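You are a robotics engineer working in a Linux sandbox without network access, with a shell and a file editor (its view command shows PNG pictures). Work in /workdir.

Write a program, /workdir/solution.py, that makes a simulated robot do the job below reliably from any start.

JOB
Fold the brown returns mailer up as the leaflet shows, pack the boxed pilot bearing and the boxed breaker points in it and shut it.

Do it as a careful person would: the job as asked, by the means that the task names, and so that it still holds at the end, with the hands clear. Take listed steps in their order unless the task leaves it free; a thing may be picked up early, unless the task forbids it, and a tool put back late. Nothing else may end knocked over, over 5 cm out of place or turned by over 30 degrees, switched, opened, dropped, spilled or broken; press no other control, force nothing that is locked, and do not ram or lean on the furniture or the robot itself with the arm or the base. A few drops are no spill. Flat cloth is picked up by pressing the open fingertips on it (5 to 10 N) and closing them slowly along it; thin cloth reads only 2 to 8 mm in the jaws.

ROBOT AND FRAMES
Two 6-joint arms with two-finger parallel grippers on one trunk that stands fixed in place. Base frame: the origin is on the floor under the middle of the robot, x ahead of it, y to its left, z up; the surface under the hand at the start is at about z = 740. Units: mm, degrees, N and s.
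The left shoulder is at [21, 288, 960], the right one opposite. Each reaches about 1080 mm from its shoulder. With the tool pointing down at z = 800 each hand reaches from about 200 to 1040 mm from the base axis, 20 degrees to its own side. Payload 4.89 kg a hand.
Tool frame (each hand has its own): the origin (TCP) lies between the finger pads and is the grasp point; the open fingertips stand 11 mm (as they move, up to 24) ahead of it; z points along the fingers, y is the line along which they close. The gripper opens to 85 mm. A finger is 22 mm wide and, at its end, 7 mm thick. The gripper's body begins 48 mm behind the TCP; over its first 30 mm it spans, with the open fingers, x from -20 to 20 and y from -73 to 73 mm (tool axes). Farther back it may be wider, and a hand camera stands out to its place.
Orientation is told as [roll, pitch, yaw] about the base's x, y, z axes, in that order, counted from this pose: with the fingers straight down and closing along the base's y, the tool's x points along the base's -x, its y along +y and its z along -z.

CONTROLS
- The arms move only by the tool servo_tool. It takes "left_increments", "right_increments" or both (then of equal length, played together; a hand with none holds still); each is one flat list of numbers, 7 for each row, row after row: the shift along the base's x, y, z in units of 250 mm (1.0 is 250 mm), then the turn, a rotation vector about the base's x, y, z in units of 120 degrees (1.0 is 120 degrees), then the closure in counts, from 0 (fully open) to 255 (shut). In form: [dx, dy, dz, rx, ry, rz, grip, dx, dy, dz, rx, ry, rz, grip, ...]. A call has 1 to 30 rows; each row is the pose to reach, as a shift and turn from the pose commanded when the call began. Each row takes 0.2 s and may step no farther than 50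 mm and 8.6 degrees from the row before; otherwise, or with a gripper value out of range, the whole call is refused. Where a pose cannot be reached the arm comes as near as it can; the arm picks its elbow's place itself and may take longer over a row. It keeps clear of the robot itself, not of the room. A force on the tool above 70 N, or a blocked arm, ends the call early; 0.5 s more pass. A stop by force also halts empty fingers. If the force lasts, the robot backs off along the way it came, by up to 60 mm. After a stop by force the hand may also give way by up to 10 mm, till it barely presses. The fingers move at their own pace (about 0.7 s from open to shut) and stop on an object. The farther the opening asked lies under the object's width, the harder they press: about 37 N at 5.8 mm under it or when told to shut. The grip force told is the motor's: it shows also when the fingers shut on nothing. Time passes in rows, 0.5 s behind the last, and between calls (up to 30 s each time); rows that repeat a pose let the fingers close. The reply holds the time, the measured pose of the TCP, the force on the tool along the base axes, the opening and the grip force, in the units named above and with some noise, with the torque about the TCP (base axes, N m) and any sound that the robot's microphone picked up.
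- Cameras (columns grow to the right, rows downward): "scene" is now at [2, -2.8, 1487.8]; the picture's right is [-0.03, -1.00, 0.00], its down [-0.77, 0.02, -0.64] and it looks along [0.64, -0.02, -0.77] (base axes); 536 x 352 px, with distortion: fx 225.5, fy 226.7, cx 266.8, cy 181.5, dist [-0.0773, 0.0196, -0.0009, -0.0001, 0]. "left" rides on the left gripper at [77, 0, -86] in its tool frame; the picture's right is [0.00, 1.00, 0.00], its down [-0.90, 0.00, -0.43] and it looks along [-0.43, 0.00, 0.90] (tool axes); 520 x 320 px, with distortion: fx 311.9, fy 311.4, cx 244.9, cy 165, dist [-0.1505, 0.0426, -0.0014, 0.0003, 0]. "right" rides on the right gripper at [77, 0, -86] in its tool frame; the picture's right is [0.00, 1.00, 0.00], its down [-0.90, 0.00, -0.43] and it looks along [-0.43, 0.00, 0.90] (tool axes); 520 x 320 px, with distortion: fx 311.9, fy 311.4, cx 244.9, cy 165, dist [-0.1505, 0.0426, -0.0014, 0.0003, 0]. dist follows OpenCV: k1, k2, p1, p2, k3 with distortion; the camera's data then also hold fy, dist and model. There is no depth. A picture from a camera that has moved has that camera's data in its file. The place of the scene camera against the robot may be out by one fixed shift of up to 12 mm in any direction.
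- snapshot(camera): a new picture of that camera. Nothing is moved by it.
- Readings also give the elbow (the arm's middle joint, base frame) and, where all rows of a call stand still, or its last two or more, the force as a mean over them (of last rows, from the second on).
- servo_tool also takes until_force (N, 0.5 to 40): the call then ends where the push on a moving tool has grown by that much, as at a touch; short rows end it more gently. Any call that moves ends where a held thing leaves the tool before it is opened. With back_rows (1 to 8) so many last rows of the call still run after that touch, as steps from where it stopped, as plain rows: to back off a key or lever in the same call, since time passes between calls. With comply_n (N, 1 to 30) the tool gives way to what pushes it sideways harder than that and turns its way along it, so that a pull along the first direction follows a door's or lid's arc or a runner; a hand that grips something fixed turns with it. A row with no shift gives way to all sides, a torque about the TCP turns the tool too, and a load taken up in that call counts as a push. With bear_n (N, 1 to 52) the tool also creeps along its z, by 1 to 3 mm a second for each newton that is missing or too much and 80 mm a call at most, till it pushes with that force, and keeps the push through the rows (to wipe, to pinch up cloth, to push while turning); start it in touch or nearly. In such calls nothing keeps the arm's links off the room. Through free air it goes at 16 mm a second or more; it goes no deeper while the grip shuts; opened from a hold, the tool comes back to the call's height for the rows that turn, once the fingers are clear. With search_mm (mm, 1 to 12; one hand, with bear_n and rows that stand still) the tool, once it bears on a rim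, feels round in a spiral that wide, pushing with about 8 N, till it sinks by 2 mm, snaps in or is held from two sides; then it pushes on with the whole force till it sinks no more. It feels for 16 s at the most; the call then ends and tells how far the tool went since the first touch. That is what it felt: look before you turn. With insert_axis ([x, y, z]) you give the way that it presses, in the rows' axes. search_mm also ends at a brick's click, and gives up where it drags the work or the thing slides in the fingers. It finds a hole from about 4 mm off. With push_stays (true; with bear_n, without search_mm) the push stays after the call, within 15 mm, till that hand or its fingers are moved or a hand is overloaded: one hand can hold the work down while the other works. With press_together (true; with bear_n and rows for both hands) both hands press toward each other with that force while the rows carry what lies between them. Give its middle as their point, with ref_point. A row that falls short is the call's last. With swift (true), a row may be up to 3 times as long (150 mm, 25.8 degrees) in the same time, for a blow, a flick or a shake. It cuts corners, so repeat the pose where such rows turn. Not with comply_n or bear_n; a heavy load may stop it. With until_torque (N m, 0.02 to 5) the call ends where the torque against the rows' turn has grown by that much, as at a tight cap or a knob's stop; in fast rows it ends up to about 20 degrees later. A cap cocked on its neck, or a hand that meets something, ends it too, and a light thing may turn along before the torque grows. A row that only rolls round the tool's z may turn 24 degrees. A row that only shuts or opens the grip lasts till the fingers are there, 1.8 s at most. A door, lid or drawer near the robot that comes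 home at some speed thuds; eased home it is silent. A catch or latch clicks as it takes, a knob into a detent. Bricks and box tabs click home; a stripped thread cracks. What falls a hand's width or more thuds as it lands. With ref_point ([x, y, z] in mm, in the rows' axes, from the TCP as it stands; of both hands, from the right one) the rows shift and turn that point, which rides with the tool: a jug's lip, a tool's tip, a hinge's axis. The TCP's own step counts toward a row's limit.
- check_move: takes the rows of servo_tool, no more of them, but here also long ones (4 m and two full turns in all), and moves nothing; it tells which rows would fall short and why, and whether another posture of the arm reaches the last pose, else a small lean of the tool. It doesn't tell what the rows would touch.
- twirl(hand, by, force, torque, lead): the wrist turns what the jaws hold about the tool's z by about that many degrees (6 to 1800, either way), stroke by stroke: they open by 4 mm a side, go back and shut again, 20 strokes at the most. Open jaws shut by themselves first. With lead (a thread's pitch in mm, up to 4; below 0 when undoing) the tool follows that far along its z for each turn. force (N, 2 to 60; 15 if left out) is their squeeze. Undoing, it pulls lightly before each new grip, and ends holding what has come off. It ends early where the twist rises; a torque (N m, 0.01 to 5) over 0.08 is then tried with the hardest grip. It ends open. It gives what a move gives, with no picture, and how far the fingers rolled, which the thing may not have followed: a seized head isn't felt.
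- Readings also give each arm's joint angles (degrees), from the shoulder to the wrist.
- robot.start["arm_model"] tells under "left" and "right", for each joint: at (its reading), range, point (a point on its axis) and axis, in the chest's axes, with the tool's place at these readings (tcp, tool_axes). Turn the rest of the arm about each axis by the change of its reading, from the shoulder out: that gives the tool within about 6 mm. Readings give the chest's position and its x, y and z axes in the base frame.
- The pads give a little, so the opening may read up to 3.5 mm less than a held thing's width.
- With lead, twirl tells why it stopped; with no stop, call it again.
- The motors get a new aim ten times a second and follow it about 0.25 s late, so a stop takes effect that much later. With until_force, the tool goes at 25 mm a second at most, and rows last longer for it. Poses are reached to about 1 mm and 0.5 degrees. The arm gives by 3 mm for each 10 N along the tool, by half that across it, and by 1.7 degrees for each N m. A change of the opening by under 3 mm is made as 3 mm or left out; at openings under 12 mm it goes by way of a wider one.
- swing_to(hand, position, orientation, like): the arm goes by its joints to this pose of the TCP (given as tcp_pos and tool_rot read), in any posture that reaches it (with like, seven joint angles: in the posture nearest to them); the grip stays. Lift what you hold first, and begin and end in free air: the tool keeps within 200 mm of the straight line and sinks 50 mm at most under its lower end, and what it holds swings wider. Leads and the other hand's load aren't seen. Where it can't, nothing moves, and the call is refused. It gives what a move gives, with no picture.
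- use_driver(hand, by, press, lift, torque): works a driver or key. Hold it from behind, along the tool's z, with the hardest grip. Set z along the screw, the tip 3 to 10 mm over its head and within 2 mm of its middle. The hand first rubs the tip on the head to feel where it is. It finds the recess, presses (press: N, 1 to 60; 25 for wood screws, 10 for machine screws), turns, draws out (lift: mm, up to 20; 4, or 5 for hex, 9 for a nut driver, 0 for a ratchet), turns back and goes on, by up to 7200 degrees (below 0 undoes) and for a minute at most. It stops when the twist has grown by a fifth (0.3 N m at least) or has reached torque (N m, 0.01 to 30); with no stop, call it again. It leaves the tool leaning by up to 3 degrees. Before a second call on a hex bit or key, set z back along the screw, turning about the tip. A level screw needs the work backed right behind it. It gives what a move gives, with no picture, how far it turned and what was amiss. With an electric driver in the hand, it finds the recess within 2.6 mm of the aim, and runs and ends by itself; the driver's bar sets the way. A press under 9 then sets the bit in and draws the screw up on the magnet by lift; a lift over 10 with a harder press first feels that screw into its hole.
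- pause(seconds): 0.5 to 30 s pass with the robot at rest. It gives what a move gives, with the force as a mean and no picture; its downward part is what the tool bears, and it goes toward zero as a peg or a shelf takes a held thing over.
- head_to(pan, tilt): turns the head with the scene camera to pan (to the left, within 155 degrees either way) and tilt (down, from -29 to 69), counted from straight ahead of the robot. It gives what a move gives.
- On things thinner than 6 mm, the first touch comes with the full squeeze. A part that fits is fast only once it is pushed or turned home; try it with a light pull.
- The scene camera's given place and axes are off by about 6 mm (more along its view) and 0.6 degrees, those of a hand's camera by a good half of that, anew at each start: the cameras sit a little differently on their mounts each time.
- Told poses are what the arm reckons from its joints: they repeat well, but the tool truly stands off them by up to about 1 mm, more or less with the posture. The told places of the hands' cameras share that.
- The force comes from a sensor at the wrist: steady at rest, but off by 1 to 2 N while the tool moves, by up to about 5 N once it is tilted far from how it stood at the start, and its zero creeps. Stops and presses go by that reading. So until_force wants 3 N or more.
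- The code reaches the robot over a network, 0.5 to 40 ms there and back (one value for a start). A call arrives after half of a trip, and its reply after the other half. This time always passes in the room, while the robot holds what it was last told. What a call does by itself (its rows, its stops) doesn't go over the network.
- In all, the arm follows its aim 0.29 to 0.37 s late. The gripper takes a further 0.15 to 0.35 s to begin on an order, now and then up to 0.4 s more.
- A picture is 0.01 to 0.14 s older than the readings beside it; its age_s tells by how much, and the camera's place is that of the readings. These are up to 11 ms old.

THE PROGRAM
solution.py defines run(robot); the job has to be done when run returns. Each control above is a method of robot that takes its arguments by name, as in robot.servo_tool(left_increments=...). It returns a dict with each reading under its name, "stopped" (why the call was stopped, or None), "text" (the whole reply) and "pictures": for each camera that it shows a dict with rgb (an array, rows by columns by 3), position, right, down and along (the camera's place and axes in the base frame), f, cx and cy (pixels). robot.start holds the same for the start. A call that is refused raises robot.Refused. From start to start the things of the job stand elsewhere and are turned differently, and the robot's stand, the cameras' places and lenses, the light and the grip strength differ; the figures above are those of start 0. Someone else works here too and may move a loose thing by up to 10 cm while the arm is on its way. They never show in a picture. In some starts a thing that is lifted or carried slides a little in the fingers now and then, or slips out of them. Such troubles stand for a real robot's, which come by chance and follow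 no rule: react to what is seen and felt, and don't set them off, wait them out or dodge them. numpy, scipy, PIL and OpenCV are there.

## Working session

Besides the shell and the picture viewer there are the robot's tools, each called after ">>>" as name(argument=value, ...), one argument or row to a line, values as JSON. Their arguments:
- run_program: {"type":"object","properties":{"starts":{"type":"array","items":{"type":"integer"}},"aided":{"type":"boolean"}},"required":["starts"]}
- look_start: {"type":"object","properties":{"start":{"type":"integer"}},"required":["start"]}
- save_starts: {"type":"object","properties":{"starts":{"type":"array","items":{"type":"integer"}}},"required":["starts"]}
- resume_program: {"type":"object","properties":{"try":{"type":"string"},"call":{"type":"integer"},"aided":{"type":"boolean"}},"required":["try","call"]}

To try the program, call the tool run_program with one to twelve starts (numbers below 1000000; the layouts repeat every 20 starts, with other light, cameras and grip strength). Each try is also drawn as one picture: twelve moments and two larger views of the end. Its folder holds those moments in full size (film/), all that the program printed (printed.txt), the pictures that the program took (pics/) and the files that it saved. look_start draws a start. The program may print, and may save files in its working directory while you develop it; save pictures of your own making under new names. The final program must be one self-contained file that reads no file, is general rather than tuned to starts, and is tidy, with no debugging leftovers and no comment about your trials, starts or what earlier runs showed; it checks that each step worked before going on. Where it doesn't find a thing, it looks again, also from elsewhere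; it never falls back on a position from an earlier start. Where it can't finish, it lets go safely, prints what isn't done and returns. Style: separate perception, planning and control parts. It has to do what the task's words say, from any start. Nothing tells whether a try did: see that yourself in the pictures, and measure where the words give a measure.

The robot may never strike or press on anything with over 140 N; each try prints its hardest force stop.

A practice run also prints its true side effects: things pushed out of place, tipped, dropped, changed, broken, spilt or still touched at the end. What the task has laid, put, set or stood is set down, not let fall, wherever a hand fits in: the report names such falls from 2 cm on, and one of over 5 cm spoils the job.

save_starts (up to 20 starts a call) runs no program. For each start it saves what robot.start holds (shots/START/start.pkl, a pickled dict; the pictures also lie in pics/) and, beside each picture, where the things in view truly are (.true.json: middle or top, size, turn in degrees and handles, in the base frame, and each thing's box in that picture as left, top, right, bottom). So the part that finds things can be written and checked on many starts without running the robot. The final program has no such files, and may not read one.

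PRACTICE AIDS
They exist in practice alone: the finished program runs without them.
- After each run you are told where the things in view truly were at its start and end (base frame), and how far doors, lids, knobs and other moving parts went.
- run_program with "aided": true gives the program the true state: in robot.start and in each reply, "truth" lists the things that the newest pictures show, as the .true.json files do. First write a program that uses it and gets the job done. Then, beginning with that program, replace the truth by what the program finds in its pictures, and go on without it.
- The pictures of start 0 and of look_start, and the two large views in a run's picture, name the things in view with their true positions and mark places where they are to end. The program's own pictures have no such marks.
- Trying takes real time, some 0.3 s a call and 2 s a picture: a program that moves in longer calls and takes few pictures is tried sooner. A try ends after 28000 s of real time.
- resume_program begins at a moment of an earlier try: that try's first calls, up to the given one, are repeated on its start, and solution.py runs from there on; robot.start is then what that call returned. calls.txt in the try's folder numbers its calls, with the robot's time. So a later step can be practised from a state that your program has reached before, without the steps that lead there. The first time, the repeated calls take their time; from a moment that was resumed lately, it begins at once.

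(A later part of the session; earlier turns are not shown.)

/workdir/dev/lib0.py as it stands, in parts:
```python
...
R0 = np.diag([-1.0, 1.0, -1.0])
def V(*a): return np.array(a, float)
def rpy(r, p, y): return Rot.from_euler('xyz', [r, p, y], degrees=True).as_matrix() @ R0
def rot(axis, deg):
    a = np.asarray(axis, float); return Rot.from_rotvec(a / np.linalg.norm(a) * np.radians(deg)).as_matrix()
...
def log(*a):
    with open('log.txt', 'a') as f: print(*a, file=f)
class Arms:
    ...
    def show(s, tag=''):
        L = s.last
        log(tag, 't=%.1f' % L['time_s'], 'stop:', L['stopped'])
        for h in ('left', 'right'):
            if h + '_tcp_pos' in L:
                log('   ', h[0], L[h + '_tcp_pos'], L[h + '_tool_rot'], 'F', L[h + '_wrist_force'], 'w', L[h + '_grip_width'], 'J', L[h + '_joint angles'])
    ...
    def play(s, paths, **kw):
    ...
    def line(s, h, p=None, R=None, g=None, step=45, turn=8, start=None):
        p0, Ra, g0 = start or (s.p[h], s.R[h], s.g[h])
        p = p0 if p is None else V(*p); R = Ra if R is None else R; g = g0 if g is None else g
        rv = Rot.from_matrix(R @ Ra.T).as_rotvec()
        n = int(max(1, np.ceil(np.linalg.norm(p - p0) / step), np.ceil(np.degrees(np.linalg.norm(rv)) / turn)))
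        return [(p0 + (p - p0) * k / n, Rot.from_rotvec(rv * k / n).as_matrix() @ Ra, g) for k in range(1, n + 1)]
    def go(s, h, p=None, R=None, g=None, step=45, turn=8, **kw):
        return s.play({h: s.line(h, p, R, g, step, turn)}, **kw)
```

```bash
cd /workdir; cat > dev/vis.py <<'EOF'
import numpy as np, cv2, json, glob
from PIL import Image
def load(path):
    c = json.load(open(path.replace('.png', '.json')))
    c = {k: (np.array(v, float) if isinstance(v, list) else v) for k, v in c.items()}
    c['rgb'] = np.asarray(Image.open(path).convert('RGB')); return c
def project(c, P):
    P = np.asarray(P, float); d = P - c['position']
    z = d @ c['along']; x = d @ c['right'] / z; y = d @ c['down'] / z
    k1, k2, p1, p2, k3 = c['dist']; r2 = x * x + y * y
    k = 1 + k1 * r2 + k2 * r2 ** 2 + k3 * r2 ** 3
    xd = x * k + 2 * p1 * x * y + p2 * (r2 + 2 * x * x); yd = y * k + p1 * (r2 + 2 * y * y) + 2 * p2 * x * y
    return np.stack([c['f'] * xd + c['cx'], c['fy'] * yd + c['cy']], -1)
def plane(c, o, eu, ev, ur, vr, s, grid=10, gamma=1.0):
    u = np.arange(ur[0], ur[1], 1 / s); v = np.arange(vr[0], vr[1], 1 / s)
    U, W = np.meshgrid(u, v)
    uv = project(c, np.array(o, float) + U[..., None] * np.array(eu, float) + W[..., None] * np.array(ev, float)).astype('float32')
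    im = cv2.remap(c['rgb'], uv[..., 0], uv[..., 1], cv2.INTER_CUBIC)
    im = (255 * (im / 255.) ** gamma).astype('uint8')
    if grid:
        o2 = im.copy()
        for a in range(int(np.ceil(ur[0] / grid)) * grid, int(ur[1]), grid):
            x = int(round((a - ur[0]) * s)); cv2.line(o2, (x, 0), (x, im.shape[0]), (255, 0, 0) if a % 50 == 0 else (0, 0, 255), 1)
            if a % 20 == 0: cv2.putText(im, str(a), (x - 8, 10), 0, 0.35, (255, 255, 0), 1); cv2.putText(o2, str(a), (x - 8, 10), 0, 0.35, (255, 255, 0), 1)
        for a in range(int(np.ceil(vr[0] / grid)) * grid, int(vr[1]), grid):
            y = int(round((a - vr[0]) * s)); cv2.line(o2, (0, y), (im.shape[1], y), (255, 0, 0) if a % 50 == 0 else (0, 0, 255), 1)
            if a % 20 == 0: cv2.putText(im, str(a), (0, y + 3), 0, 0.35, (255, 255, 0), 1); cv2.putText(o2, str(a), (0, y + 3), 0, 0.35, (255, 255, 0), 1)
        im = cv2.addWeighted(im, 0.75, o2, 0.25, 0)
    return im
EOF
cat > /tmp/a.py <<'EOF'
import sys; sys.path.insert(0,'/workdir/dev')
from vis import *
P='runs/004_start0/pics/'
a=np.radians(-2.95); X=np.array([np.cos(a),np.sin(a),0]); Y=np.array([-np.sin(a),np.cos(a),0])
im1=plane(load(P+'003_right.png'),(595.6,-82.6,743),-Y,-X,(-240,240),(-290,130),2.5)
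Image.fromarray(im1).save('pics/rect1.png')
ims=[]
for f,y in (('021',150),('024',150),('028',150),('030',150),('032',260),('035',260)):
    ims.append(plane(load(P+f+'_right.png'),(619.6,y,879.8),(1,0,0),(0,0,-1),(-120,120),(-190,40),2.2,gamma=0.5))
Image.fromarray(np.vstack([np.hstack(ims[:3]),np.hstack(ims[3:])])).save('pics/grip.png')
EOF
python3 /tmp/a.py
```

```text
(no output)
```

View /workdir/pics/rect1.png

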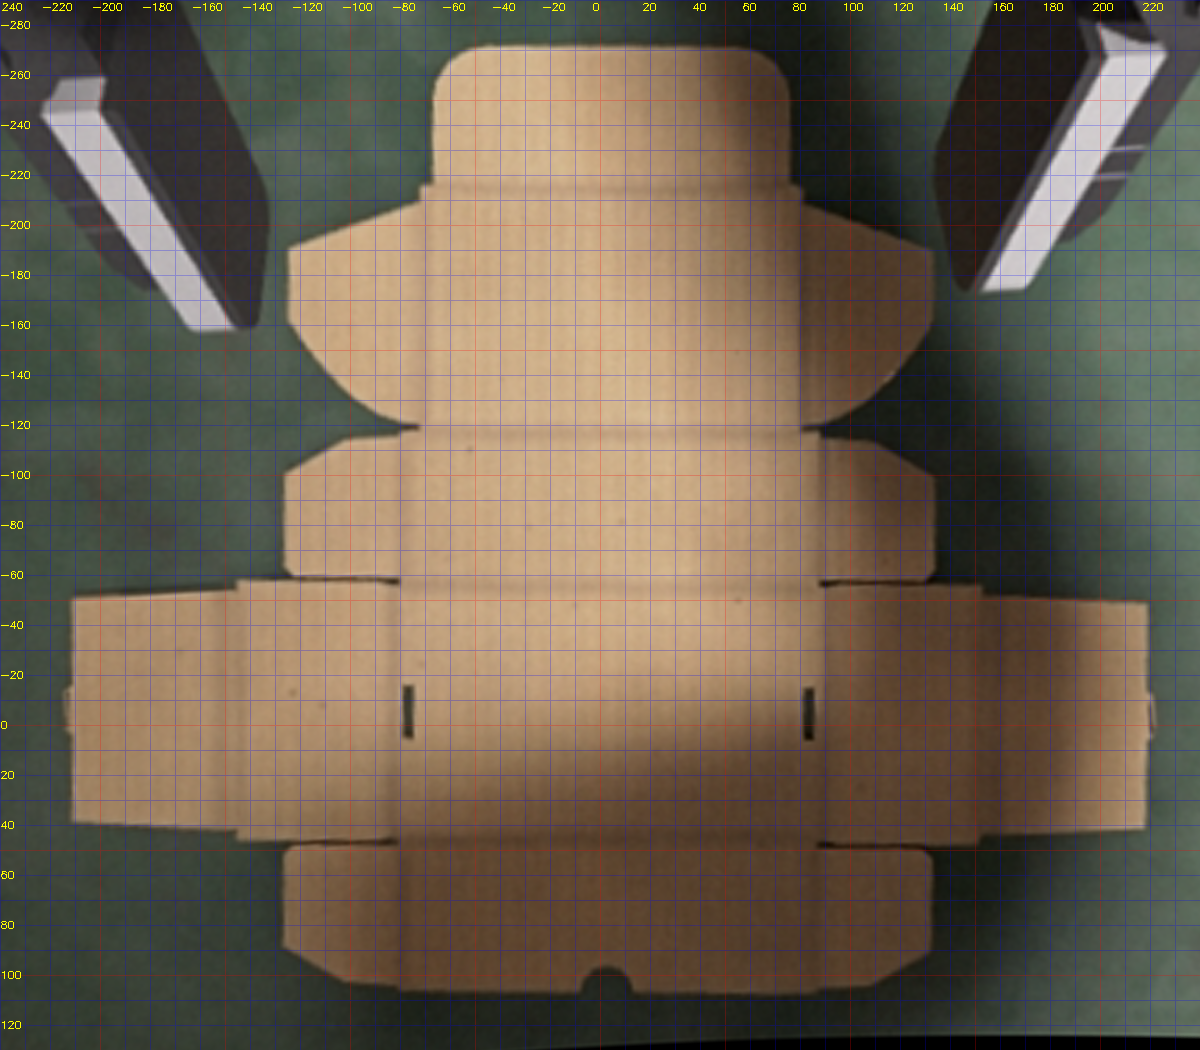

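View /workdir/pics/grip.png

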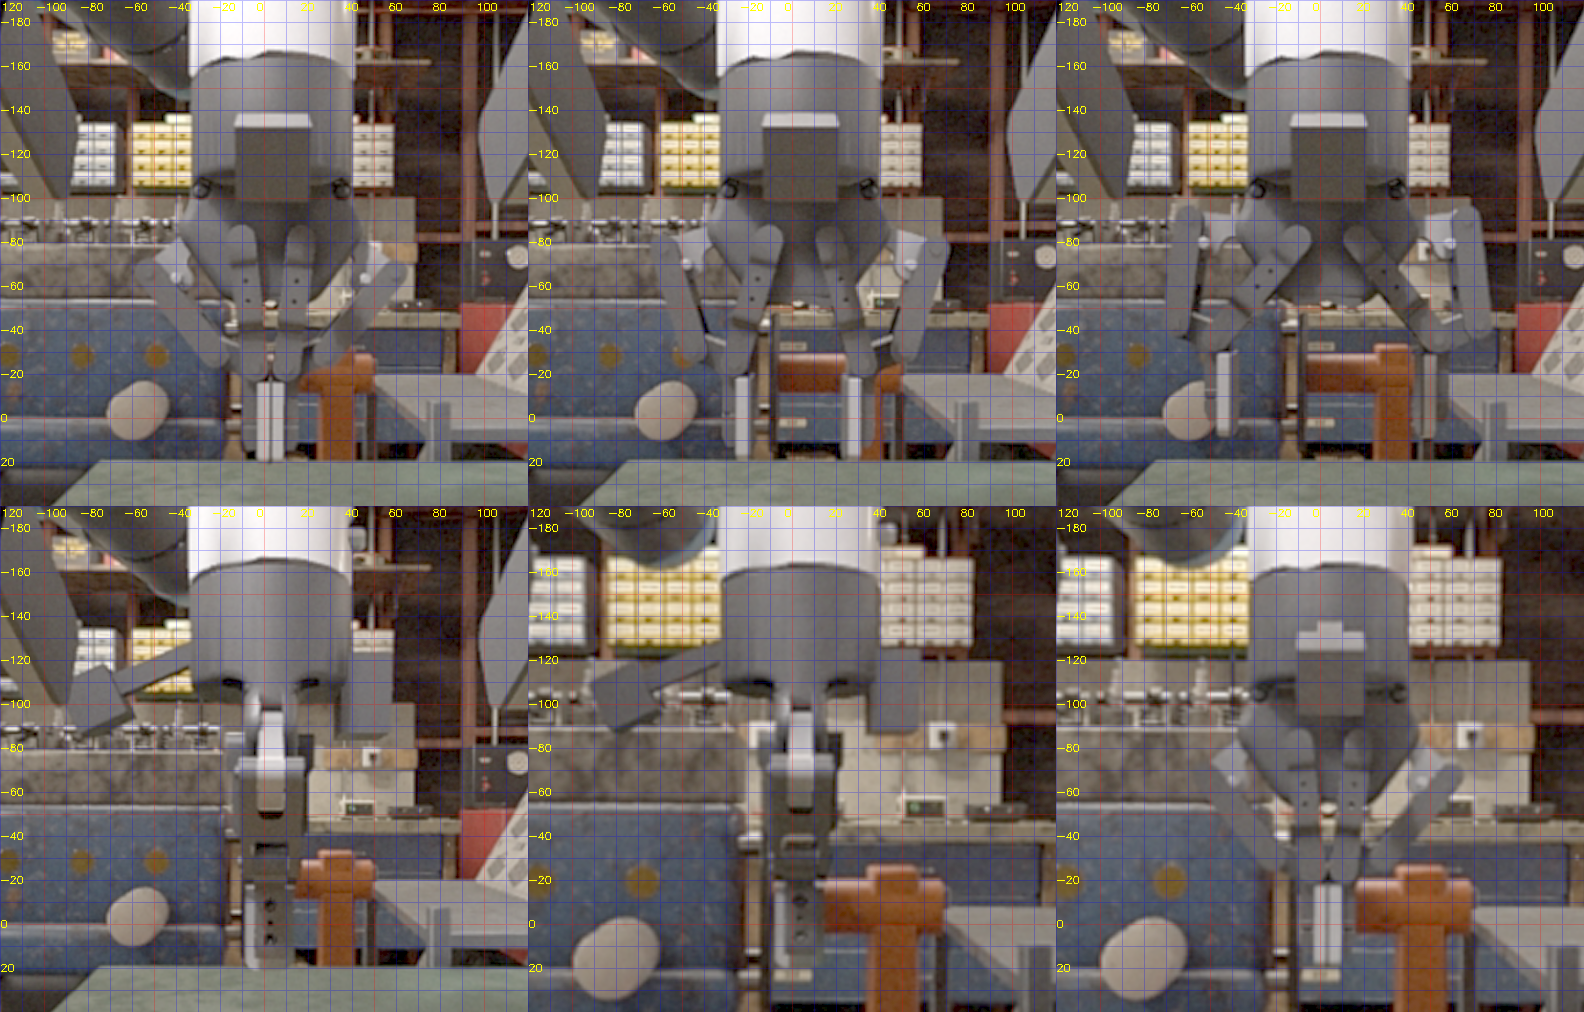

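```bash
cd /workdir; cat > dev/lib1.py <<'EOF'
SHORT = {'left ': 'L', 'right ': 'R', 'inner wall': 'in', 'wall top': 'top', 'outer wall': 'out', 'front ear': 'fe', 'back ear': 'be', 'lid wing': 'wing', 'front wall': 'F', 'back wall': 'B', 'tuck flap': 'tuck', 'brown returns mailer ': ''}
def short(n):
    for a, b in SHORT.items(): n = n.replace(a, b)
    return n
def angles(r):
    T = r.get('truth') or []
    s = ' '.join('%s=%g' % (k, v) for k, v in sorted((short(t['name']), t['now']) for t in T if 'now' in t) if abs(v) > 0.5)
    for t in T:
        if t['name'] == 'brown returns mailer': s += ' | %s %s tilt %s' % (t['centre'], t['yaw'], t['tilt'])
    return s
def true_frame(r):
    t = [t for t in r['truth'] if t['name'] == 'brown returns mailer'][0]
    return V(t['centre'][0], t['centre'][1], 740), rot((0, 0, 1), t['yaw'] + 90)
def tool(z, x):
    z = V(*z) / np.linalg.norm(z); x = V(*x); x = x - z * (x @ z); x /= np.linalg.norm(x)
    return np.column_stack([x, np.cross(z, x), z])
def sd(a): return np.sin(np.radians(a))
def cd(a): return np.cos(np.radians(a))
def st(A, tag, h=None):
    L = A.last
    log(tag, 't=%.1f' % L['time_s'], L['stopped'] or '', *['%s %s F%s' % (k[0], L[k + '_tcp_pos'], L[k + '_wrist_force']) for k in ([h] if h else ('left', 'right'))], angles(L), [v for k, v in L.items() if 'sound' in k or 'heard' in k] or '')
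EOF
cat > dev/e1.py <<'EOF'
def run(robot):
    A = Arms(robot)
    o, M = true_frame(robot.start)
    W = lambda *p: o + M @ V(*p)
    A.play({'left': A.line('left', W(0, 200, 200), M @ R0, 255), 'right': A.line('right', W(-130, -200, 200), M @ R0, 255)})
    RL = M @ tool((0, -sd(35), -cd(35)), (0, cd(35), -sd(35)) if 0 else (-1, 0, 0))
    A.go('left', W(15, 45, 30) - RL[:, 2] * 20, RL); st(A, 'above')
    A.go('left', W(15, 45, -5) - RL[:, 2] * 20, RL, step=3, until_force=8); st(A, 'hold'); log(A.last['text'])
    RR = M @ R0
    A.go('right', W(-140, -45, 40), RR); st(A, 'above')
    A.go('right', W(-140, -45, 10), RR, step=2, until_force=4); st(A, 'touch')
    A.last = robot.pause(seconds=0.5); st(A, 'rest')
    z = A.last['right_tcp_pos'][2] - 740
    A.go('right', W(-140, -45, z + 1.5), RR); st(A, 'lift')
    A.go('right', W(-115, -45, z + 1.5), RR, step=1, until_force=3); st(A, 'edge')
    A.last = robot.pause(seconds=0.5); st(A, 'rest')
    A.last = robot.snapshot(camera='right') | A.last
    q = M.T @ (A.p['right'] - o); log(q)
    r = -q[0] - 11 - 51.5
    for a in (3, 6, 10, 15, 20, 30):
        A.go('right', W(-51.5 - r * cd(a) - 11, -45, z + 1.5 + r * sd(a)), RR, step=2); st(A, 'a%d' % a, 'right')
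    A.last = A.last | robot.snapshot(camera='scene'); st(A, 'snap')
    A.last = A.last | robot.snapshot(camera='right'); st(A, 'snap')
    for a in (45, 60, 90, 110, 130):
        A.go('right', W(-51.5 - 55 * cd(a) - 11, -45, z + 1.5 + 50 * sd(a)), RR, step=4); st(A, 'a%d' % a, 'right')
        A.last = robot.pause(seconds=1); st(A, 'rest', 'right')
        p = A.p['right'].copy()
        A.go('right', W(-135, -45, z + 8), RR, step=8); st(A, 'back', 'right')
        A.last = robot.pause(seconds=3); st(A, 'rest', 'right')
    A.last = A.last | robot.snapshot(camera='scene'); st(A, 'snap')
EOF
cat dev/lib0.py dev/lib1.py dev/e1.py > solution.py
```

```text
(no output)
```

>>> run_program(
  starts=[0],
  aided=true,
)

```text
start 0: the program ran to its end; ended at 89 s after 39 calls; force stops 0; side effects: return box is still touched; picture: runs/005_start0/film.png
truly, at the start (base frame, mm): brown returns mailer middle [596.0, -83.0, 741.0], turned -93.0 degrees; boxed pilot bearing middle [669.0, 228.0, 749.0], turned -128.0 degrees; brown returns mailer inside top [600.0, -83.0, 743.0], turned -93.0 degrees; boxed breaker points middle [590.0, -372.0, 749.0], turned -87.0 degrees; brown returns mailer left inner wall middle [606.0, 106.0, 741.0], turned to -0.0 degrees (shut 90.0, open 0.0); brown returns mailer left wall top middle [604.0, 72.0, 741.0], turned to -0.0 degrees (shut 90.0, open 0.0); brown returns mailer left front ear middle [520.0, 29.0, 741.0], turned to -0.0 degrees (shut 90.0, open 0.0); brown returns mailer left outer wall middle [602.0, 37.0, 741.0], turned to -0.0 degrees (shut 90.0, open 0.0); brown returns mailer right inner wall middle [586.0, -271.0, 741.0], turned to -0.0 degrees (shut 90.0, open 0.0); brown returns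 mailer right wall top middle [587.0, -237.0, 741.0], turned to -0.0 degrees (shut 90.0, open 0.0); brown returns mailer left back ear middle [683.0, 20.0, 741.0], turned to 0.0 degrees (shut 90.0, open 0.0); brown returns mailer right outer wall middle [589.0, -202.0, 741.0], turned to -0.0 degrees (shut 90.0, open 0.0); brown returns mailer front wall middle [513.0, -78.0, 741.0], turned to 0.0 degrees (shut 90.0, open 0.0); brown returns mailer right back ear middle [671.0, -194.0, 741.0], turned to 0.0 degrees (shut 90.0, open 0.0); brown returns mailer right front ear middle [508.0, -186.0, 741.0], turned to -0.0 degrees (shut 90.0, open 0.0); brown returns mailer left lid wing middle [765.0, 9.0, 741.0], turned to 0.0 degrees (shut 90.0, open 0.0)
truly, at the end (base frame, mm): brown returns mailer middle [605.0, -83.0, 741.0], turned -91.0 degrees; boxed pilot bearing middle [669.0, 228.0, 749.0], turned -128.0 degrees; brown returns mailer inside top [609.0, -83.0, 743.0], turned -91.0 degrees; brown returns mailer left outer wall middle [607.0, 37.0, 741.0], turned to 0.0 degrees (shut 90.0, open 0.0); brown returns mailer front wall middle [523.0, -81.0, 741.0], turned to 0.0 degrees (shut 90.0, open 0.0); brown returns mailer left back ear middle [689.0, 23.0, 742.0], turned to 0.0 degrees (shut 90.0, open 0.0); brown returns mailer back wall middle [689.0, -84.0, 741.0], turned to 0.0 degrees (shut 90.0, open 0.0); brown returns mailer right front ear middle [522.0, -189.0, 742.0], turned to 0.0 degrees (shut 90.0, open 0.0); brown returns mailer left wall top middle [608.0, 72.0, 741.0], turned to -0.0 degrees (shut 90.0, open 0.0); brown returns mailer left front ear middle [526.0, 26.0, 742.0], turned to 0.0 degrees (shut 90.0, open 0.0); brown returns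 mailer left inner wall middle [608.0, 106.0, 741.0], turned to 0.0 degrees (shut 90.0, open 0.0); brown returns mailer left lid wing middle [771.0, 14.0, 741.0], turned to 0.0 degrees (shut 90.0, open 0.0); brown returns mailer lid middle [770.0, -86.0, 741.0], turned to -0.0 degrees (shut 90.0, open 0.0); brown returns mailer right outer wall middle [603.0, -203.0, 741.0], turned to 0.0 degrees (shut 90.0, open 0.0); brown returns mailer right back ear middle [685.0, -192.0, 741.0], turned to 0.0 degrees (shut 90.0, open 0.0); brown returns mailer right wall top middle [603.0, -238.0, 741.0], turned to -0.0 degrees (shut 90.0, open 0.0)
truly, parts that move: brown returns mailer left inner wall turns from 90 (shut) to 0 (open) degrees: -0 at the start, -0 to -0 on the way, 0 at the end; brown returns mailer left wall top turns from 90 (shut) to 0 (open) degrees: -0 at the start, -0 to -0 on the way, -0 at the end; brown returns mailer left front ear turns from 90 (shut) to 0 (open) degrees: -0 at the start, -0 to -0 on the way, 0 at the end; brown returns mailer left outer wall turns from 90 (shut) to 0 (open) degrees: -0 at the start, -0 to -0 on the way, 0 at the end; brown returns mailer right inner wall turns from 90 (shut) to 0 (open) degrees: -0 at the start, -0 to -0 on the way, 0 at the end; brown returns mailer right wall top turns from 90 (shut) to 0 (open) degrees: -0 at the start, -0 to -0 on the way, -0 at the end; brown returns mailer left back ear turns from 90 (shut) to 0 (open) degrees: 0 at the start, 0 to 0 on the way, 0 at the end; brown returns mailer right outer wall turns from 90 (shut) to 0 (open) degrees: -0 at the start, -0 to -0 on the way, 0 at the end
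```

```bash
cd /workdir; cat runs/005_start0/log.txt
```

```text
above t=3.6  l [613.6, -27.2, 786.5] F[-0.5, -0.4, 0.1] r [455.8, -276.2, 940.0] F[0.5, -0.7, -0.5]  | [596.0, -83.0, 741.0] -93.0 tilt 0 
hold t=6.3 stopped in row 11 (left hand): the force on the tool changed by as much as was asked; the commanded pose now lies on the row's line, as far along as the tool got l [613.7, -27.4, 764.7] F[-1.1, -0.4, 2.5] r [455.7, -276.1, 940.1] F[-0.1, -0.6, 0.1]  | [596.0, -83.0, 741.0] -93.0 tilt 0 
time_s: 6.3
left_tcp_pos: [613.7, -27.4, 764.7]
left_tool_rot: [-35.2, 0.2, -3.0]
left_wrist_force: [-1.1, -0.4, 2.5]
left_torque: [0.04, -0.06, 0.0]
left_grip_width: 0.0
left_grip_force: 29.3
left_joint angles: [16.7, 44.4, 0.0, 99.7, 153.4, 55.9, 16.6]
left_elbow: [342.9, 328.0, 1264.2]
right_tcp_pos: [455.7, -276.1, 940.1]
right_tool_rot: [0.1, 0.0, -3.0]
right_wrist_force: [-0.1, -0.6, 0.1]
right_torque: [0.09, -0.02, -0.01]
right_grip_width: 0.0
right_grip_force: 29.8
right_joint angles: [1.4, -5.1, 0.0, 126.0, 120.9, 89.9, 4.4]
right_elbow: [22.0, -414.0, 1383.2]
left joints allow a turn about the tool's z of: [190.0, -150.0]
chest position: [-0.1, 0.1, 960.0]
chest axes: [[1.0, 0.0, 0.0], [0.0, 1.0, 0.0], [0.0, 0.0, 1.0]]
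head pan, tilt: [-1.8, 50.4]
stopped in row 11 (left hand): the force on the tool changed by as much as was asked; the commanded pose now lies on the row's line, as far along as the tool got
above t=8.0  l [613.7, -27.4, 764.7] F[-0.8, -1.3, 2.5] r [453.2, -120.8, 780.1] F[-0.1, -0.4, 0.0]  | [596.0, -83.0, 741.0] -93.0 tilt 0 
touch t=10.7 stopped in row 11 (right hand): the force on the tool changed by as much as was asked; the commanded pose now lies on the row's line, as far along as the tool got l [613.6, -27.3, 764.9] F[-0.2, -0.7, 1.3] r [453.5, -121.1, 763.9] F[0.7, 0.2, 1.1]  | [596.0, -83.0, 741.0] -93.0 tilt 0 
rest t=11.7  l [613.6, -27.3, 765.0] F[-0.5, -0.5, 0.9] r [453.5, -121.1, 763.9] F[0.2, 0.3, 0.7]  | [596.0, -83.0, 741.0] -93.0 tilt 0 
lift t=12.6  l [613.6, -27.3, 765.0] F[-0.4, -0.3, 0.9] r [453.6, -120.0, 764.7] F[0.8, -0.5, 0.1]  | [596.0, -83.0, 741.0] -93.0 tilt 0 
edge t=18.3  l [613.7, -27.3, 765.0] F[-0.2, -0.2, 1.1] r [478.7, -121.6, 765.5] F[-1.1, -0.3, 0.9]  | [605.0, -83.0, 741.0] -91.0 tilt 0 
rest t=19.3  l [613.7, -27.3, 765.0] F[-0.2, -0.3, 0.7] r [478.7, -121.6, 765.5] F[-0.5, -0.1, 0.2]  | [605.0, -83.0, 741.0] -91.0 tilt 0 
[-115.   -45.    25.4]
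a3 t=20.5  r [478.8, -121.7, 767.5] F[-0.4, -0.5, 0.5]  | [605.0, -83.0, 741.0] -91.0 tilt 0 
a6 t=21.6  r [478.7, -121.6, 770.1] F[-0.6, -0.7, -0.5]  | [605.0, -83.0, 741.0] -91.0 tilt 0 
a10 t=22.7  r [479.8, -121.6, 773.8] F[0.0, -0.1, 0.2]  | [605.0, -83.0, 741.0] -91.0 tilt 0 
a15 t=24.0  r [480.8, -121.7, 778.8] F[-0.5, -0.4, 0.2]  | [605.0, -83.0, 741.0] -91.0 tilt 0 
a20 t=25.3  r [482.2, -121.6, 782.9] F[-0.5, -0.3, -0.2]  | [605.0, -83.0, 741.0] -91.0 tilt 0 
a30 t=27.0  r [486.2, -121.8, 791.3] F[-0.4, 0.2, 0.7]  | [605.0, -83.0, 741.0] -91.0 tilt 0 
snap t=27.0  l [613.6, -27.3, 765.0] F[-0.6, -0.3, 0.8] r [486.2, -121.8, 791.3] F[-0.4, 0.2, 0.7]  | [605.0, -83.0, 741.0] -91.0 tilt 0 
snap t=27.0  l [613.6, -27.3, 765.0] F[-0.6, -0.3, 0.8] r [486.2, -121.8, 791.3] F[-0.4, 0.2, 0.7]  | [605.0, -83.0, 741.0] -91.0 tilt 0 
a45 t=28.4  r [492.5, -121.9, 800.2] F[-0.4, -0.2, 0.0]  | [605.0, -83.0, 741.0] -91.0 tilt 0 
rest t=29.9  r [492.5, -121.8, 800.1] F[-0.1, -0.3, -0.1]  | [605.0, -83.0, 741.0] -91.0 tilt 0 
back t=31.8  r [458.8, -120.0, 771.8] F[-0.6, -0.4, 0.7]  | [605.0, -83.0, 741.0] -91.0 tilt 0 
rest t=35.4  r [458.7, -120.0, 771.8] F[-0.3, -0.3, 0.6]  | [605.0, -83.0, 741.0] -91.0 tilt 0 
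a60 t=39.1  r [504.0, -122.5, 808.9] F[-0.1, -0.4, -0.1]  | [605.0, -83.0, 741.0] -91.0 tilt 0 
rest t=40.6  r [503.9, -122.4, 808.8] F[0.0, -0.6, -0.2]  | [605.0, -83.0, 741.0] -91.0 tilt 0 
back t=42.9  r [459.3, -120.3, 771.7] F[0.5, -0.1, 0.8]  | [605.0, -83.0, 741.0] -91.0 tilt 0 
rest t=46.5  r [459.3, -120.4, 771.7] F[0.0, 0.2, 1.0]  | [605.0, -83.0, 741.0] -91.0 tilt 0 
a90 t=51.6  r [531.0, -123.9, 815.4] F[-1.2, 0.1, -0.2]  | [605.0, -83.0, 741.0] -91.0 tilt 0 
rest t=53.1  r [531.0, -123.8, 815.5] F[-0.4, -0.1, -0.3]  | [605.0, -83.0, 741.0] -91.0 tilt 0 
back t=56.0  r [459.5, -120.8, 772.0] F[0.1, -0.2, 0.0]  | [605.0, -83.0, 741.0] -91.0 tilt 0 
rest t=59.5  r [459.4, -120.8, 772.0] F[-0.4, -0.1, 0.3]  | [605.0, -83.0, 741.0] -91.0 tilt 0 
a110 t=65.2  r [549.8, -124.7, 812.3] F[-0.6, -0.2, -0.4]  | [605.0, -83.0, 741.0] -91.0 tilt 0 
rest t=66.8  r [549.9, -124.6, 812.4] F[-0.6, 0.1, -0.2]  | [605.0, -83.0, 741.0] -91.0 tilt 0 
back t=70.1  r [458.8, -120.3, 772.0] F[-0.3, 0.3, 0.4]  | [605.0, -83.0, 741.0] -91.0 tilt 0 
rest t=73.6  r [458.7, -120.4, 771.9] F[-0.5, 0.4, 0.3]  | [605.0, -83.0, 741.0] -91.0 tilt 0 
a130 t=80.1  r [566.9, -125.5, 803.7] F[-0.6, -0.6, 0.4]  | [605.0, -83.0, 741.0] -91.0 tilt 0 
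rest t=81.6  r [566.9, -125.5, 803.7] F[-0.4, -0.7, 0.4]  | [605.0, -83.0, 741.0] -91.0 tilt 0 
back t=85.3  r [459.3, -120.7, 771.6] F[0.0, -0.3, 0.3]  | [605.0, -83.0, 741.0] -91.0 tilt 0 
rest t=88.9  r [459.1, -120.8, 771.6] F[-0.1, -0.5, 0.1]  | [605.0, -83.0, 741.0] -91.0 tilt 0 
snap t=88.9  l [613.7, -27.3, 765.0] F[-0.4, 0.0, 0.8] r [459.1, -120.8, 771.6] F[-0.1, -0.5, 0.1]  | [605.0, -83.0, 741.0] -91.0 tilt 0 
```

```bash
cd /workdir; cat > dev/e1.py <<'EOF'
def run(robot):
    A = Arms(robot)
    o, M = true_frame(robot.start)
    W = lambda *p: o + M @ V(*p)
    A.play({'left': A.line('left', W(0, 200, 200), M @ R0, 255), 'right': A.line('right', W(-130, -200, 200), M @ R0, 255)})
    RL = M @ tool((0, -sd(35), -cd(35)), (-1, 0, 0))
    A.go('left', W(15, 45, 12) - RL[:, 2] * 24, RL); st(A, 'above')
    A.go('left', W(15, 45, -5) - RL[:, 2] * 24, RL, step=3, until_force=5); st(A, 'hold')
    A.go('left', A.p['left'] - V(0, 0, 4)); st(A, 'press')
    RR = M @ R0
    A.go('right', W(-135, -45, 32), RR); st(A, 'above')
    z = 24
    A.go('right', W(-135, -45, z + 0.7), RR); st(A, 'lift')
    A.go('right', W(-115, -45, z + 0.7), RR, step=2, until_force=3); st(A, 'edge')
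    q = M.T @ (A.p['right'] - o); log(q)
    A.go('right', A.p['right'] + M @ V(0.7, 0, 0)); st(A, 'push')
    r = -q[0] - 11 - 51.5 - 0.7
    for a in (3, 6, 10, 20, 30):
        A.go('right', W(-51.5 - r * cd(a) - 11, -45, z + 0.7 + r * sd(a)), RR, step=2); st(A, 'a%d' % a, 'right')
    A.last = A.last | robot.snapshot(camera='right'); st(A, 'snap')
    for a in (45, 60, 90, 110, 130):
        A.go('right', W(-51.5 - 55 * cd(a) - 11, -45, z + 1.5 + 50 * sd(a)), RR, step=8); st(A, 'a%d' % a, 'right')
        A.last = robot.pause(seconds=1); st(A, 'rest', 'right')
        p = A.p['right'].copy()
        A.go('right', W(-135, -45, z + 8), RR, step=15); st(A, 'back', 'right')
        A.last = robot.pause(seconds=2); st(A, 'rest', 'right')
    A.last = A.last | robot.snapshot(camera='scene'); st(A, 'snap')
EOF
cat dev/lib0.py dev/lib1.py dev/e1.py > solution.py
```

```text
(no output)
```

>>> run_program(
  starts=[0],
  aided=true,
)

```text
start 0: the program ran to its end; ended at 62 s after 35 calls; force stops 0; side effects: return box is still touched; picture: runs/006_start0/film.png
truly, at the start (base frame, mm): brown returns mailer middle [596.0, -83.0, 741.0], turned -93.0 degrees; boxed pilot bearing middle [669.0, 228.0, 749.0], turned -128.0 degrees; brown returns mailer inside top [600.0, -83.0, 743.0], turned -93.0 degrees; boxed breaker points middle [590.0, -372.0, 749.0], turned -87.0 degrees; brown returns mailer left inner wall middle [606.0, 106.0, 741.0], turned to -0.0 degrees (shut 90.0, open 0.0); brown returns mailer left wall top middle [604.0, 72.0, 741.0], turned to -0.0 degrees (shut 90.0, open 0.0); brown returns mailer left front ear middle [520.0, 29.0, 741.0], turned to -0.0 degrees (shut 90.0, open 0.0); brown returns mailer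 left outer wall middle [602.0, 37.0, 741.0], turned to -0.0 degrees (shut 90.0, open 0.0); brown returns mailer right inner wall middle [586.0, -271.0, 741.0], turned to -0.0 degrees (shut 90.0, open 0.0); brown returns mailer right wall top middle [587.0, -237.0, 741.0], turned to -0.0 degrees (shut 90.0, open 0.0); brown returns mailer left back ear middle [683.0, 20.0, 741.0], turned to 0.0 degrees (shut 90.0, open 0.0); brown returns mailer right outer wall middle [589.0, -202.0, 741.0], turned to -0.0 degrees (shut 90.0, open 0.0); brown returns mailer front wall middle [513.0, -78.0, 741.0], turned to 0.0 degrees (shut 90.0, open 0.0); brown returns mailer right back ear middle [671.0, -194.0, 741.0], turned to 0.0 degrees (shut 90.0, open 0.0); brown returns mailer right front ear middle [508.0, -186.0, 741.0], turned to -0.0 degrees (shut 90.0, open 0.0); brown returns mailer left lid wing middle [765.0, 9.0, 741.0], turned to 0.0 degrees (shut 90.0, open 0.0)
truly, at the end (base frame, mm): brown returns mailer middle [598.0, -83.0, 741.0], turned -92.0 degrees; boxed pilot bearing middle [669.0, 228.0, 749.0], turned -128.0 degrees; brown returns mailer inside top [602.0, -83.0, 743.0], turned -92.0 degrees; brown returns mailer left outer wall middle [602.0, 37.0, 742.0], turned to 0.0 degrees (shut 90.0, open 0.0); brown returns mailer front wall middle [515.0, -80.0, 742.0], turned to 0.1 degrees (shut 90.0, open 0.0); brown returns mailer left back ear middle [683.0, 22.0, 742.0], turned to 0.0 degrees (shut 90.0, open 0.0); brown returns mailer right front ear middle [512.0, -187.0, 742.0], turned to 0.0 degrees (shut 90.0, open 0.0); brown returns mailer back wall middle [681.0, -86.0, 741.0], turned to 0.0 degrees (shut 90.0, open 0.0); brown returns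 mailer left wall top middle [603.0, 72.0, 742.0], turned to -0.0 degrees (shut 90.0, open 0.0); brown returns mailer left front ear middle [520.0, 28.0, 742.0], turned to 0.0 degrees (shut 90.0, open 0.0); brown returns mailer left inner wall middle [604.0, 106.0, 742.0], turned to -0.0 degrees (shut 90.0, open 0.0); brown returns mailer left lid wing middle [765.0, 11.0, 742.0], turned to 0.0 degrees (shut 90.0, open 0.0); brown returns mailer right outer wall middle [593.0, -203.0, 741.0], turned to -0.0 degrees (shut 90.0, open 0.0); brown returns mailer lid middle [762.0, -89.0, 741.0], turned to -0.0 degrees (shut 90.0, open 0.0); brown returns mailer right wall top middle [592.0, -238.0, 741.0], turned to 0.0 degrees (shut 90.0, open 0.0); brown returns mailer right back ear middle [675.0, -193.0, 742.0], turned to 0.0 degrees (shut 90.0, open 0.0)
truly, parts that move: brown returns mailer left inner wall turns from 90 (shut) to 0 (open) degrees: -0 at the start, -0 to -0 on the way, -0 at the end; brown returns mailer left wall top turns from 90 (shut) to 0 (open) degrees: -0 at the start, -0 to -0 on the way, -0 at the end; brown returns mailer left front ear turns from 90 (shut) to 0 (open) degrees: -0 at the start, -0 to -0 on the way, 0 at the end; brown returns mailer left outer wall turns from 90 (shut) to 0 (open) degrees: -0 at the start, -0 to -0 on the way, 0 at the end; brown returns mailer right inner wall turns from 90 (shut) to 0 (open) degrees: -0 at the start, -0 to -0 on the way, -0 at the end; brown returns mailer right wall top turns from 90 (shut) to 0 (open) degrees: -0 at the start, -0 to -0 on the way, 0 at the end; brown returns mailer left back ear turns from 90 (shut) to 0 (open) degrees: 0 at the start, 0 to 0 on the way, 0 at the end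; brown returns mailer right outer wall turns from 90 (shut) to 0 (open) degrees: -0 at the start, -0 to -0 on the way, -0 at the end
```

```bash
cd /workdir; cat runs/006_start0/log.txt | cut -c1-330
```

```text
above t=3.6  l [614.3, -24.6, 772.0] F[-0.4, -0.2, 0.3] r [455.9, -276.2, 940.0] F[0.5, -0.5, -0.5]  | [596.0, -83.0, 741.0] -93.0 tilt 0 
hold t=5.2 stopped in row 5 (left hand): the force on the tool changed by as much as was asked; the commanded pose now lies on the row's line, as far along as the tool got l [614.6, -25.1, 764.8] F[-1.1, -0.5, 1.5] r [455.7, -276.1, 940.1] F[0.4, -0.1, 0.4]  | [596.0, -83.0, 741.0] -93.0 tilt 0 
press t=6.1  l [614.6, -24.8, 764.0] F[-2.9, 0.5, 7.7] r [455.5, -276.1, 940.2] F[-0.2, -0.5, 0.1]  | [596.0, -83.0, 741.0] -93.0 tilt 0 
above t=8.1  l [614.6, -24.8, 764.0] F[-3.0, -0.4, 7.9] r [458.3, -120.6, 772.6] F[-0.5, -0.3, 0.1]  | [596.0, -83.0, 741.0] -93.0 tilt 0 
lift t=8.9  l [614.6, -24.8, 764.0] F[-2.7, 0.2, 7.7] r [458.3, -120.8, 765.0] F[0.1, -0.5, -0.2]  | [596.0, -83.0, 741.0] -93.0 tilt 0 
edge t=11.2 stopped in row 8 (right hand): the force on the tool changed by as much as was asked; the commanded pose now lies on the row's line, as far along as the tool got l [615.1, -24.7, 764.9] F[0.0, 0.5, 1.7] r [468.9, -121.9, 764.9] F[0.2, -0.7, -0.1]  | [598.0, -83.0, 741.0] -92.0 tilt 0 
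[-124.88994517  -45.49858894   24.9       ]
push t=12.1  l [614.9, -24.8, 764.9] F[-0.3, 0.5, 1.8] r [470.1, -121.8, 765.0] F[0.4, -0.3, 0.1]  | [598.0, -83.0, 741.0] -92.0 tilt 0 
a3 t=13.2  r [469.9, -120.7, 767.7] F[-0.6, -0.3, -0.5]  | [598.0, -83.0, 741.0] -92.0 tilt 0 
a6 t=14.3  r [469.9, -120.6, 770.6] F[-0.7, -0.2, -0.2]  | [598.0, -83.0, 741.0] -92.0 tilt 0 
a10 t=15.6  r [470.8, -120.9, 775.5] F[0.1, 0.1, 0.1]  | [598.0, -83.0, 741.0] -92.0 tilt 0 
a20 t=17.5  r [473.8, -121.0, 785.7] F[-0.2, -0.4, -0.3]  | [598.0, -83.0, 741.0] -92.0 tilt 0 
a30 t=19.4  r [478.3, -121.7, 795.5] F[0.3, -0.3, -0.5]  | [598.0, -83.0, 741.0] -92.0 tilt 0 
snap t=19.4  l [614.9, -24.8, 764.9] F[-0.4, 0.1, 1.9] r [478.3, -121.7, 795.5] F[0.3, -0.3, -0.5]  | [598.0, -83.0, 741.0] -92.0 tilt 0 
a45 t=20.6  r [492.7, -121.8, 800.4] F[0.1, 0.3, -0.4]  | [598.0, -83.0, 741.0] -92.0 tilt 0 
rest t=22.1  r [492.7, -121.8, 800.5] F[-0.3, -0.4, 0.1]  | [598.0, -83.0, 741.0] -92.0 tilt 0 
back t=23.4  r [459.1, -120.0, 772.1] F[-0.6, -0.4, 0.1]  | [598.0, -83.0, 741.0] -92.0 tilt 0 
rest t=25.9  r [459.0, -120.0, 771.9] F[-0.5, -0.4, 0.1]  | [598.0, -83.0, 741.0] -92.0 tilt 0 
a60 t=28.2  r [503.8, -122.7, 808.6] F[-0.9, 0.0, -0.4]  | [598.0, -83.0, 741.0] -92.0 tilt 0 
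rest t=29.8  r [503.7, -122.7, 808.5] F[-0.8, -0.1, -0.2]  | [598.0, -83.0, 741.0] -92.0 tilt 0 
back t=31.3  r [459.2, -120.3, 771.8] F[0.4, -0.5, 0.3]  | [598.0, -83.0, 741.0] -92.0 tilt 0 
rest t=33.8  r [459.1, -120.4, 771.7] F[0.1, -0.2, 0.3]  | [598.0, -83.0, 741.0] -92.0 tilt 0 
a90 t=36.7  r [531.3, -124.3, 815.3] F[-0.6, -0.2, 0.0]  | [598.0, -83.0, 741.0] -92.0 tilt 0 
rest t=38.2  r [531.3, -124.2, 815.6] F[-0.4, -0.6, 0.0]  | [598.0, -83.0, 741.0] -92.0 tilt 0 
back t=40.1  r [459.3, -120.2, 771.6] F[-0.9, 0.3, 0.2]  | [598.0, -83.0, 741.0] -92.0 tilt 0 
rest t=42.7  r [459.2, -120.3, 771.5] F[-0.1, 0.6, 0.3]  | [598.0, -83.0, 741.0] -92.0 tilt 0 
a110 t=46.0  r [550.3, -125.6, 812.1] F[-0.6, 0.2, -0.3]  | [598.0, -83.0, 741.0] -92.0 tilt 0 
rest t=47.5  r [550.3, -125.5, 812.2] F[-0.9, 0.1, -0.2]  | [598.0, -83.0, 741.0] -92.0 tilt 0 
back t=49.6  r [459.0, -120.6, 771.6] F[-0.3, -0.2, 0.3]  | [598.0, -83.0, 741.0] -92.0 tilt 0 
rest t=52.2  r [458.9, -120.7, 771.4] F[-0.2, -0.1, 0.7]  | [598.0, -83.0, 741.0] -92.0 tilt 0 
a130 t=55.9  r [566.6, -125.7, 803.7] F[-0.5, 0.1, 0.2]  | [598.0, -83.0, 741.0] -92.0 tilt 0 
rest t=57.4  r [566.5, -125.7, 803.8] F[-0.2, 0.2, 0.2]  | [598.0, -83.0, 741.0] -92.0 tilt 0 
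back t=59.7  r [459.1, -120.4, 771.6] F[0.4, 0.1, 0.4]  | [598.0, -83.0, 741.0] -92.0 tilt 0 
rest t=62.2  r [459.0, -120.4, 771.5] F[0.2, 0.2, 0.3]  | [598.0, -83.0, 741.0] -92.0 tilt 0 
snap t=62.2  l [614.8, -24.9, 764.8] F[-0.6, 0.3, 1.9] r [459.0, -120.4, 771.5] F[0.2, 0.2, 0.3]  | [598.0, -83.0, 741.0] -92.0 tilt 0 
```

```bash
cd /workdir; cat > dev/e1.py <<'EOF'
def run(robot):
    A = Arms(robot)
    o, M = true_frame(robot.start)
    W = lambda *p: o + M @ V(*p)
    A.play({'left': A.line('left', W(30, 0, 200), M @ rpy(0, 20, 0), 0), 'right': A.line('right', W(-200, -200, 200), M @ R0, 255)})
    RL = M @ rpy(0, 20, 0)
    RL = RL @ rot((0, 0, 1), -175) @ rot((0, 0, 1), 175)
    RL = M @ rpy(0, 15, 0)
    A.go('left', W(35, 0, 150), RL); 
    A.go('left', W(35, 0, 150), M @ rpy(0, 0, 90)); 
    RL = M @ rpy(0, 15, 0) @ rot((0, 0, 1), -180)
    RL = M @ rpy(-25, 0, 90 * 0) if 0 else M @ rot((1, 0, 0), -30) @ rpy(0, 0, -90)
    A.go('left', W(35, 50, 150), M @ R0); 
    A.go('left', W(15, 30, 20) - RL[:, 2] * 20, RL, g=110); st(A, 'above'); A.show()
    A.go('left', W(15, 30, -5) - RL[:, 2] * 20, RL, step=3, until_force=5); st(A, 'hold')
    A.go('left', A.p['left'] - V(0, 0, 7)); st(A, 'press')
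    RR = M @ R0
    y = -25
    A.go('right', W(-135, y, 42), RR); st(A, 'above')
    z = 24
    A.go('right', W(-130, y, z + 0.3), RR, step=10); st(A, 'lift')
    for x in (-127, -126, -125, -124):
        A.go('right', W(x, y, z + 0.3), RR); st(A, 'x%g' % x)
    r = 124 - 11 - 51.5
    for a in (3, 6, 10, 20, 30):
        A.go('right', W(-51.5 - r * cd(a) - 11, y, z + 0.3 + r * sd(a)), RR, step=2); st(A, 'a%d' % a, 'right')
    A.last = A.last | robot.snapshot(camera='right'); st(A, 'snap')
    for a in (45, 60, 90, 110, 130):
        A.go('right', W(-51.5 - 55 * cd(a) - 11, y-20, z + 1.5 + 50 * sd(a)), RR, step=8); st(A, 'a%d' % a, 'right')
        A.last = robot.pause(seconds=1); st(A, 'rest', 'right')
        p = A.p['right'].copy()
        A.go('right', W(-135, y-20, z + 8), RR, step=15); st(A, 'back', 'right')
        A.last = robot.pause(seconds=2); st(A, 'rest', 'right')
    A.last = A.last | robot.snapshot(camera='scene'); st(A, 'snap')
EOF
cat dev/lib0.py dev/lib1.py dev/e1.py > solution.py
```

```text
(no output)
```

>>> run_program(
  starts=[0],
  aided=true,
)

```text
start 0: the program ran to its end; ended at 74 s after 40 calls; force stops 0; side effects: return box is still touched; picture: runs/007_start0/film.png
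truly, at the start (base frame, mm): brown returns mailer middle [596.0, -83.0, 741.0], turned -93.0 degrees; boxed pilot bearing middle [669.0, 228.0, 749.0], turned -128.0 degrees; brown returns mailer inside top [600.0, -83.0, 743.0], turned -93.0 degrees; boxed breaker points middle [590.0, -372.0, 749.0], turned -87.0 degrees; brown returns mailer left inner wall middle [606.0, 106.0, 741.0], turned to -0.0 degrees (shut 90.0, open 0.0); brown returns mailer left wall top middle [604.0, 72.0, 741.0], turned to -0.0 degrees (shut 90.0, open 0.0); brown returns mailer left front ear middle [520.0, 29.0, 741.0], turned to -0.0 degrees (shut 90.0, open 0.0); brown returns mailer left outer wall middle [602.0, 37.0, 741.0], turned to -0.0 degrees (shut 90.0, open 0.0); brown returns mailer right inner wall middle [586.0, -271.0, 741.0], turned to -0.0 degrees (shut 90.0, open 0.0); brown returns mailer right wall top middle [587.0, -237.0, 741.0], turned to -0.0 degrees (shut 90.0, open 0.0); brown returns mailer left back ear middle [683.0, 20.0, 741.0], turned to 0.0 degrees (shut 90.0, open 0.0); brown returns mailer right outer wall middle [589.0, -202.0, 741.0], turned to -0.0 degrees (shut 90.0, open 0.0); brown returns mailer front wall middle [513.0, -78.0, 741.0], turned to 0.0 degrees (shut 90.0, open 0.0); brown returns mailer right back ear middle [671.0, -194.0, 741.0], turned to 0.0 degrees (shut 90.0, open 0.0); brown returns mailer right front ear middle [508.0, -186.0, 741.0], turned to -0.0 degrees (shut 90.0, open 0.0); brown returns mailer left lid wing middle [765.0, 9.0, 741.0], turned to 0.0 degrees (shut 90.0, open 0.0)
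truly, at the end (base frame, mm): brown returns mailer middle [596.0, -83.0, 741.0], turned -93.0 degrees; boxed pilot bearing middle [669.0, 228.0, 749.0], turned -128.0 degrees; brown returns mailer inside top [600.0, -83.0, 743.0], turned -93.0 degrees; brown returns mailer front wall middle [514.0, -78.0, 742.0], turned to 1.2 degrees (shut 90.0, open 0.0); brown returns mailer back wall middle [679.0, -87.0, 741.0], turned to 0.0 degrees (shut 90.0, open 0.0); brown returns mailer left outer wall middle [602.0, 37.0, 741.0], turned to 0.0 degrees (shut 90.0, open 0.0); brown returns mailer right front ear middle [509.0, -186.0, 742.0], turned to -0.0 degrees (shut 90.0, open 0.0); brown returns mailer left back ear middle [683.0, 21.0, 742.0], turned to 0.0 degrees (shut 90.0, open 0.0); brown returns mailer left wall top middle [604.0, 72.0, 742.0], turned to -0.0 degrees (shut 90.0, open 0.0); brown returns mailer left front ear middle [520.0, 29.0, 742.0], turned to 0.0 degrees (shut 90.0, open 0.0); brown returns mailer left inner wall middle [606.0, 106.0, 742.0], turned to -0.0 degrees (shut 90.0, open 0.0); brown returns mailer lid middle [760.0, -91.0, 742.0], turned to -0.0 degrees (shut 90.0, open 0.0); brown returns mailer right outer wall middle [590.0, -203.0, 741.0], turned to 0.0 degrees (shut 90.0, open 0.0); brown returns mailer left lid wing middle [765.0, 9.0, 741.0], turned to 0.0 degrees (shut 90.0, open 0.0); brown returns mailer right back ear middle [672.0, -194.0, 742.0], turned to 0.0 degrees (shut 90.0, open 0.0); brown returns mailer right wall top middle [588.0, -237.0, 742.0], turned to -0.0 degrees (shut 90.0, open 0.0)
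truly, parts that move: brown returns mailer left inner wall turns from 90 (shut) to 0 (open) degrees: -0 at the start, -0 to -0 on the way, -0 at the end; brown returns mailer left wall top turns from 90 (shut) to 0 (open) degrees: -0 at the start, -0 to -0 on the way, -0 at the end; brown returns mailer left front ear turns from 90 (shut) to 0 (open) degrees: -0 at the start, -0 to -0 on the way, 0 at the end; brown returns mailer left outer wall turns from 90 (shut) to 0 (open) degrees: -0 at the start, -0 to -0 on the way, 0 at the end; brown returns mailer right inner wall turns from 90 (shut) to 0 (open) degrees: -0 at the start, -0 to -0 on the way, -0 at the end; brown returns mailer right wall top turns from 90 (shut) to 0 (open) degrees: -0 at the start, -0 to -0 on the way, -0 at the end; brown returns mailer left back ear turns from 90 (shut) to 0 (open) degrees: 0 at the start, 0 to 0 on the way, 0 at the end; brown returns mailer right outer wall turns from 90 (shut) to 0 (open) degrees: -0 at the start, -0 to -0 on the way, 0 at the end
```

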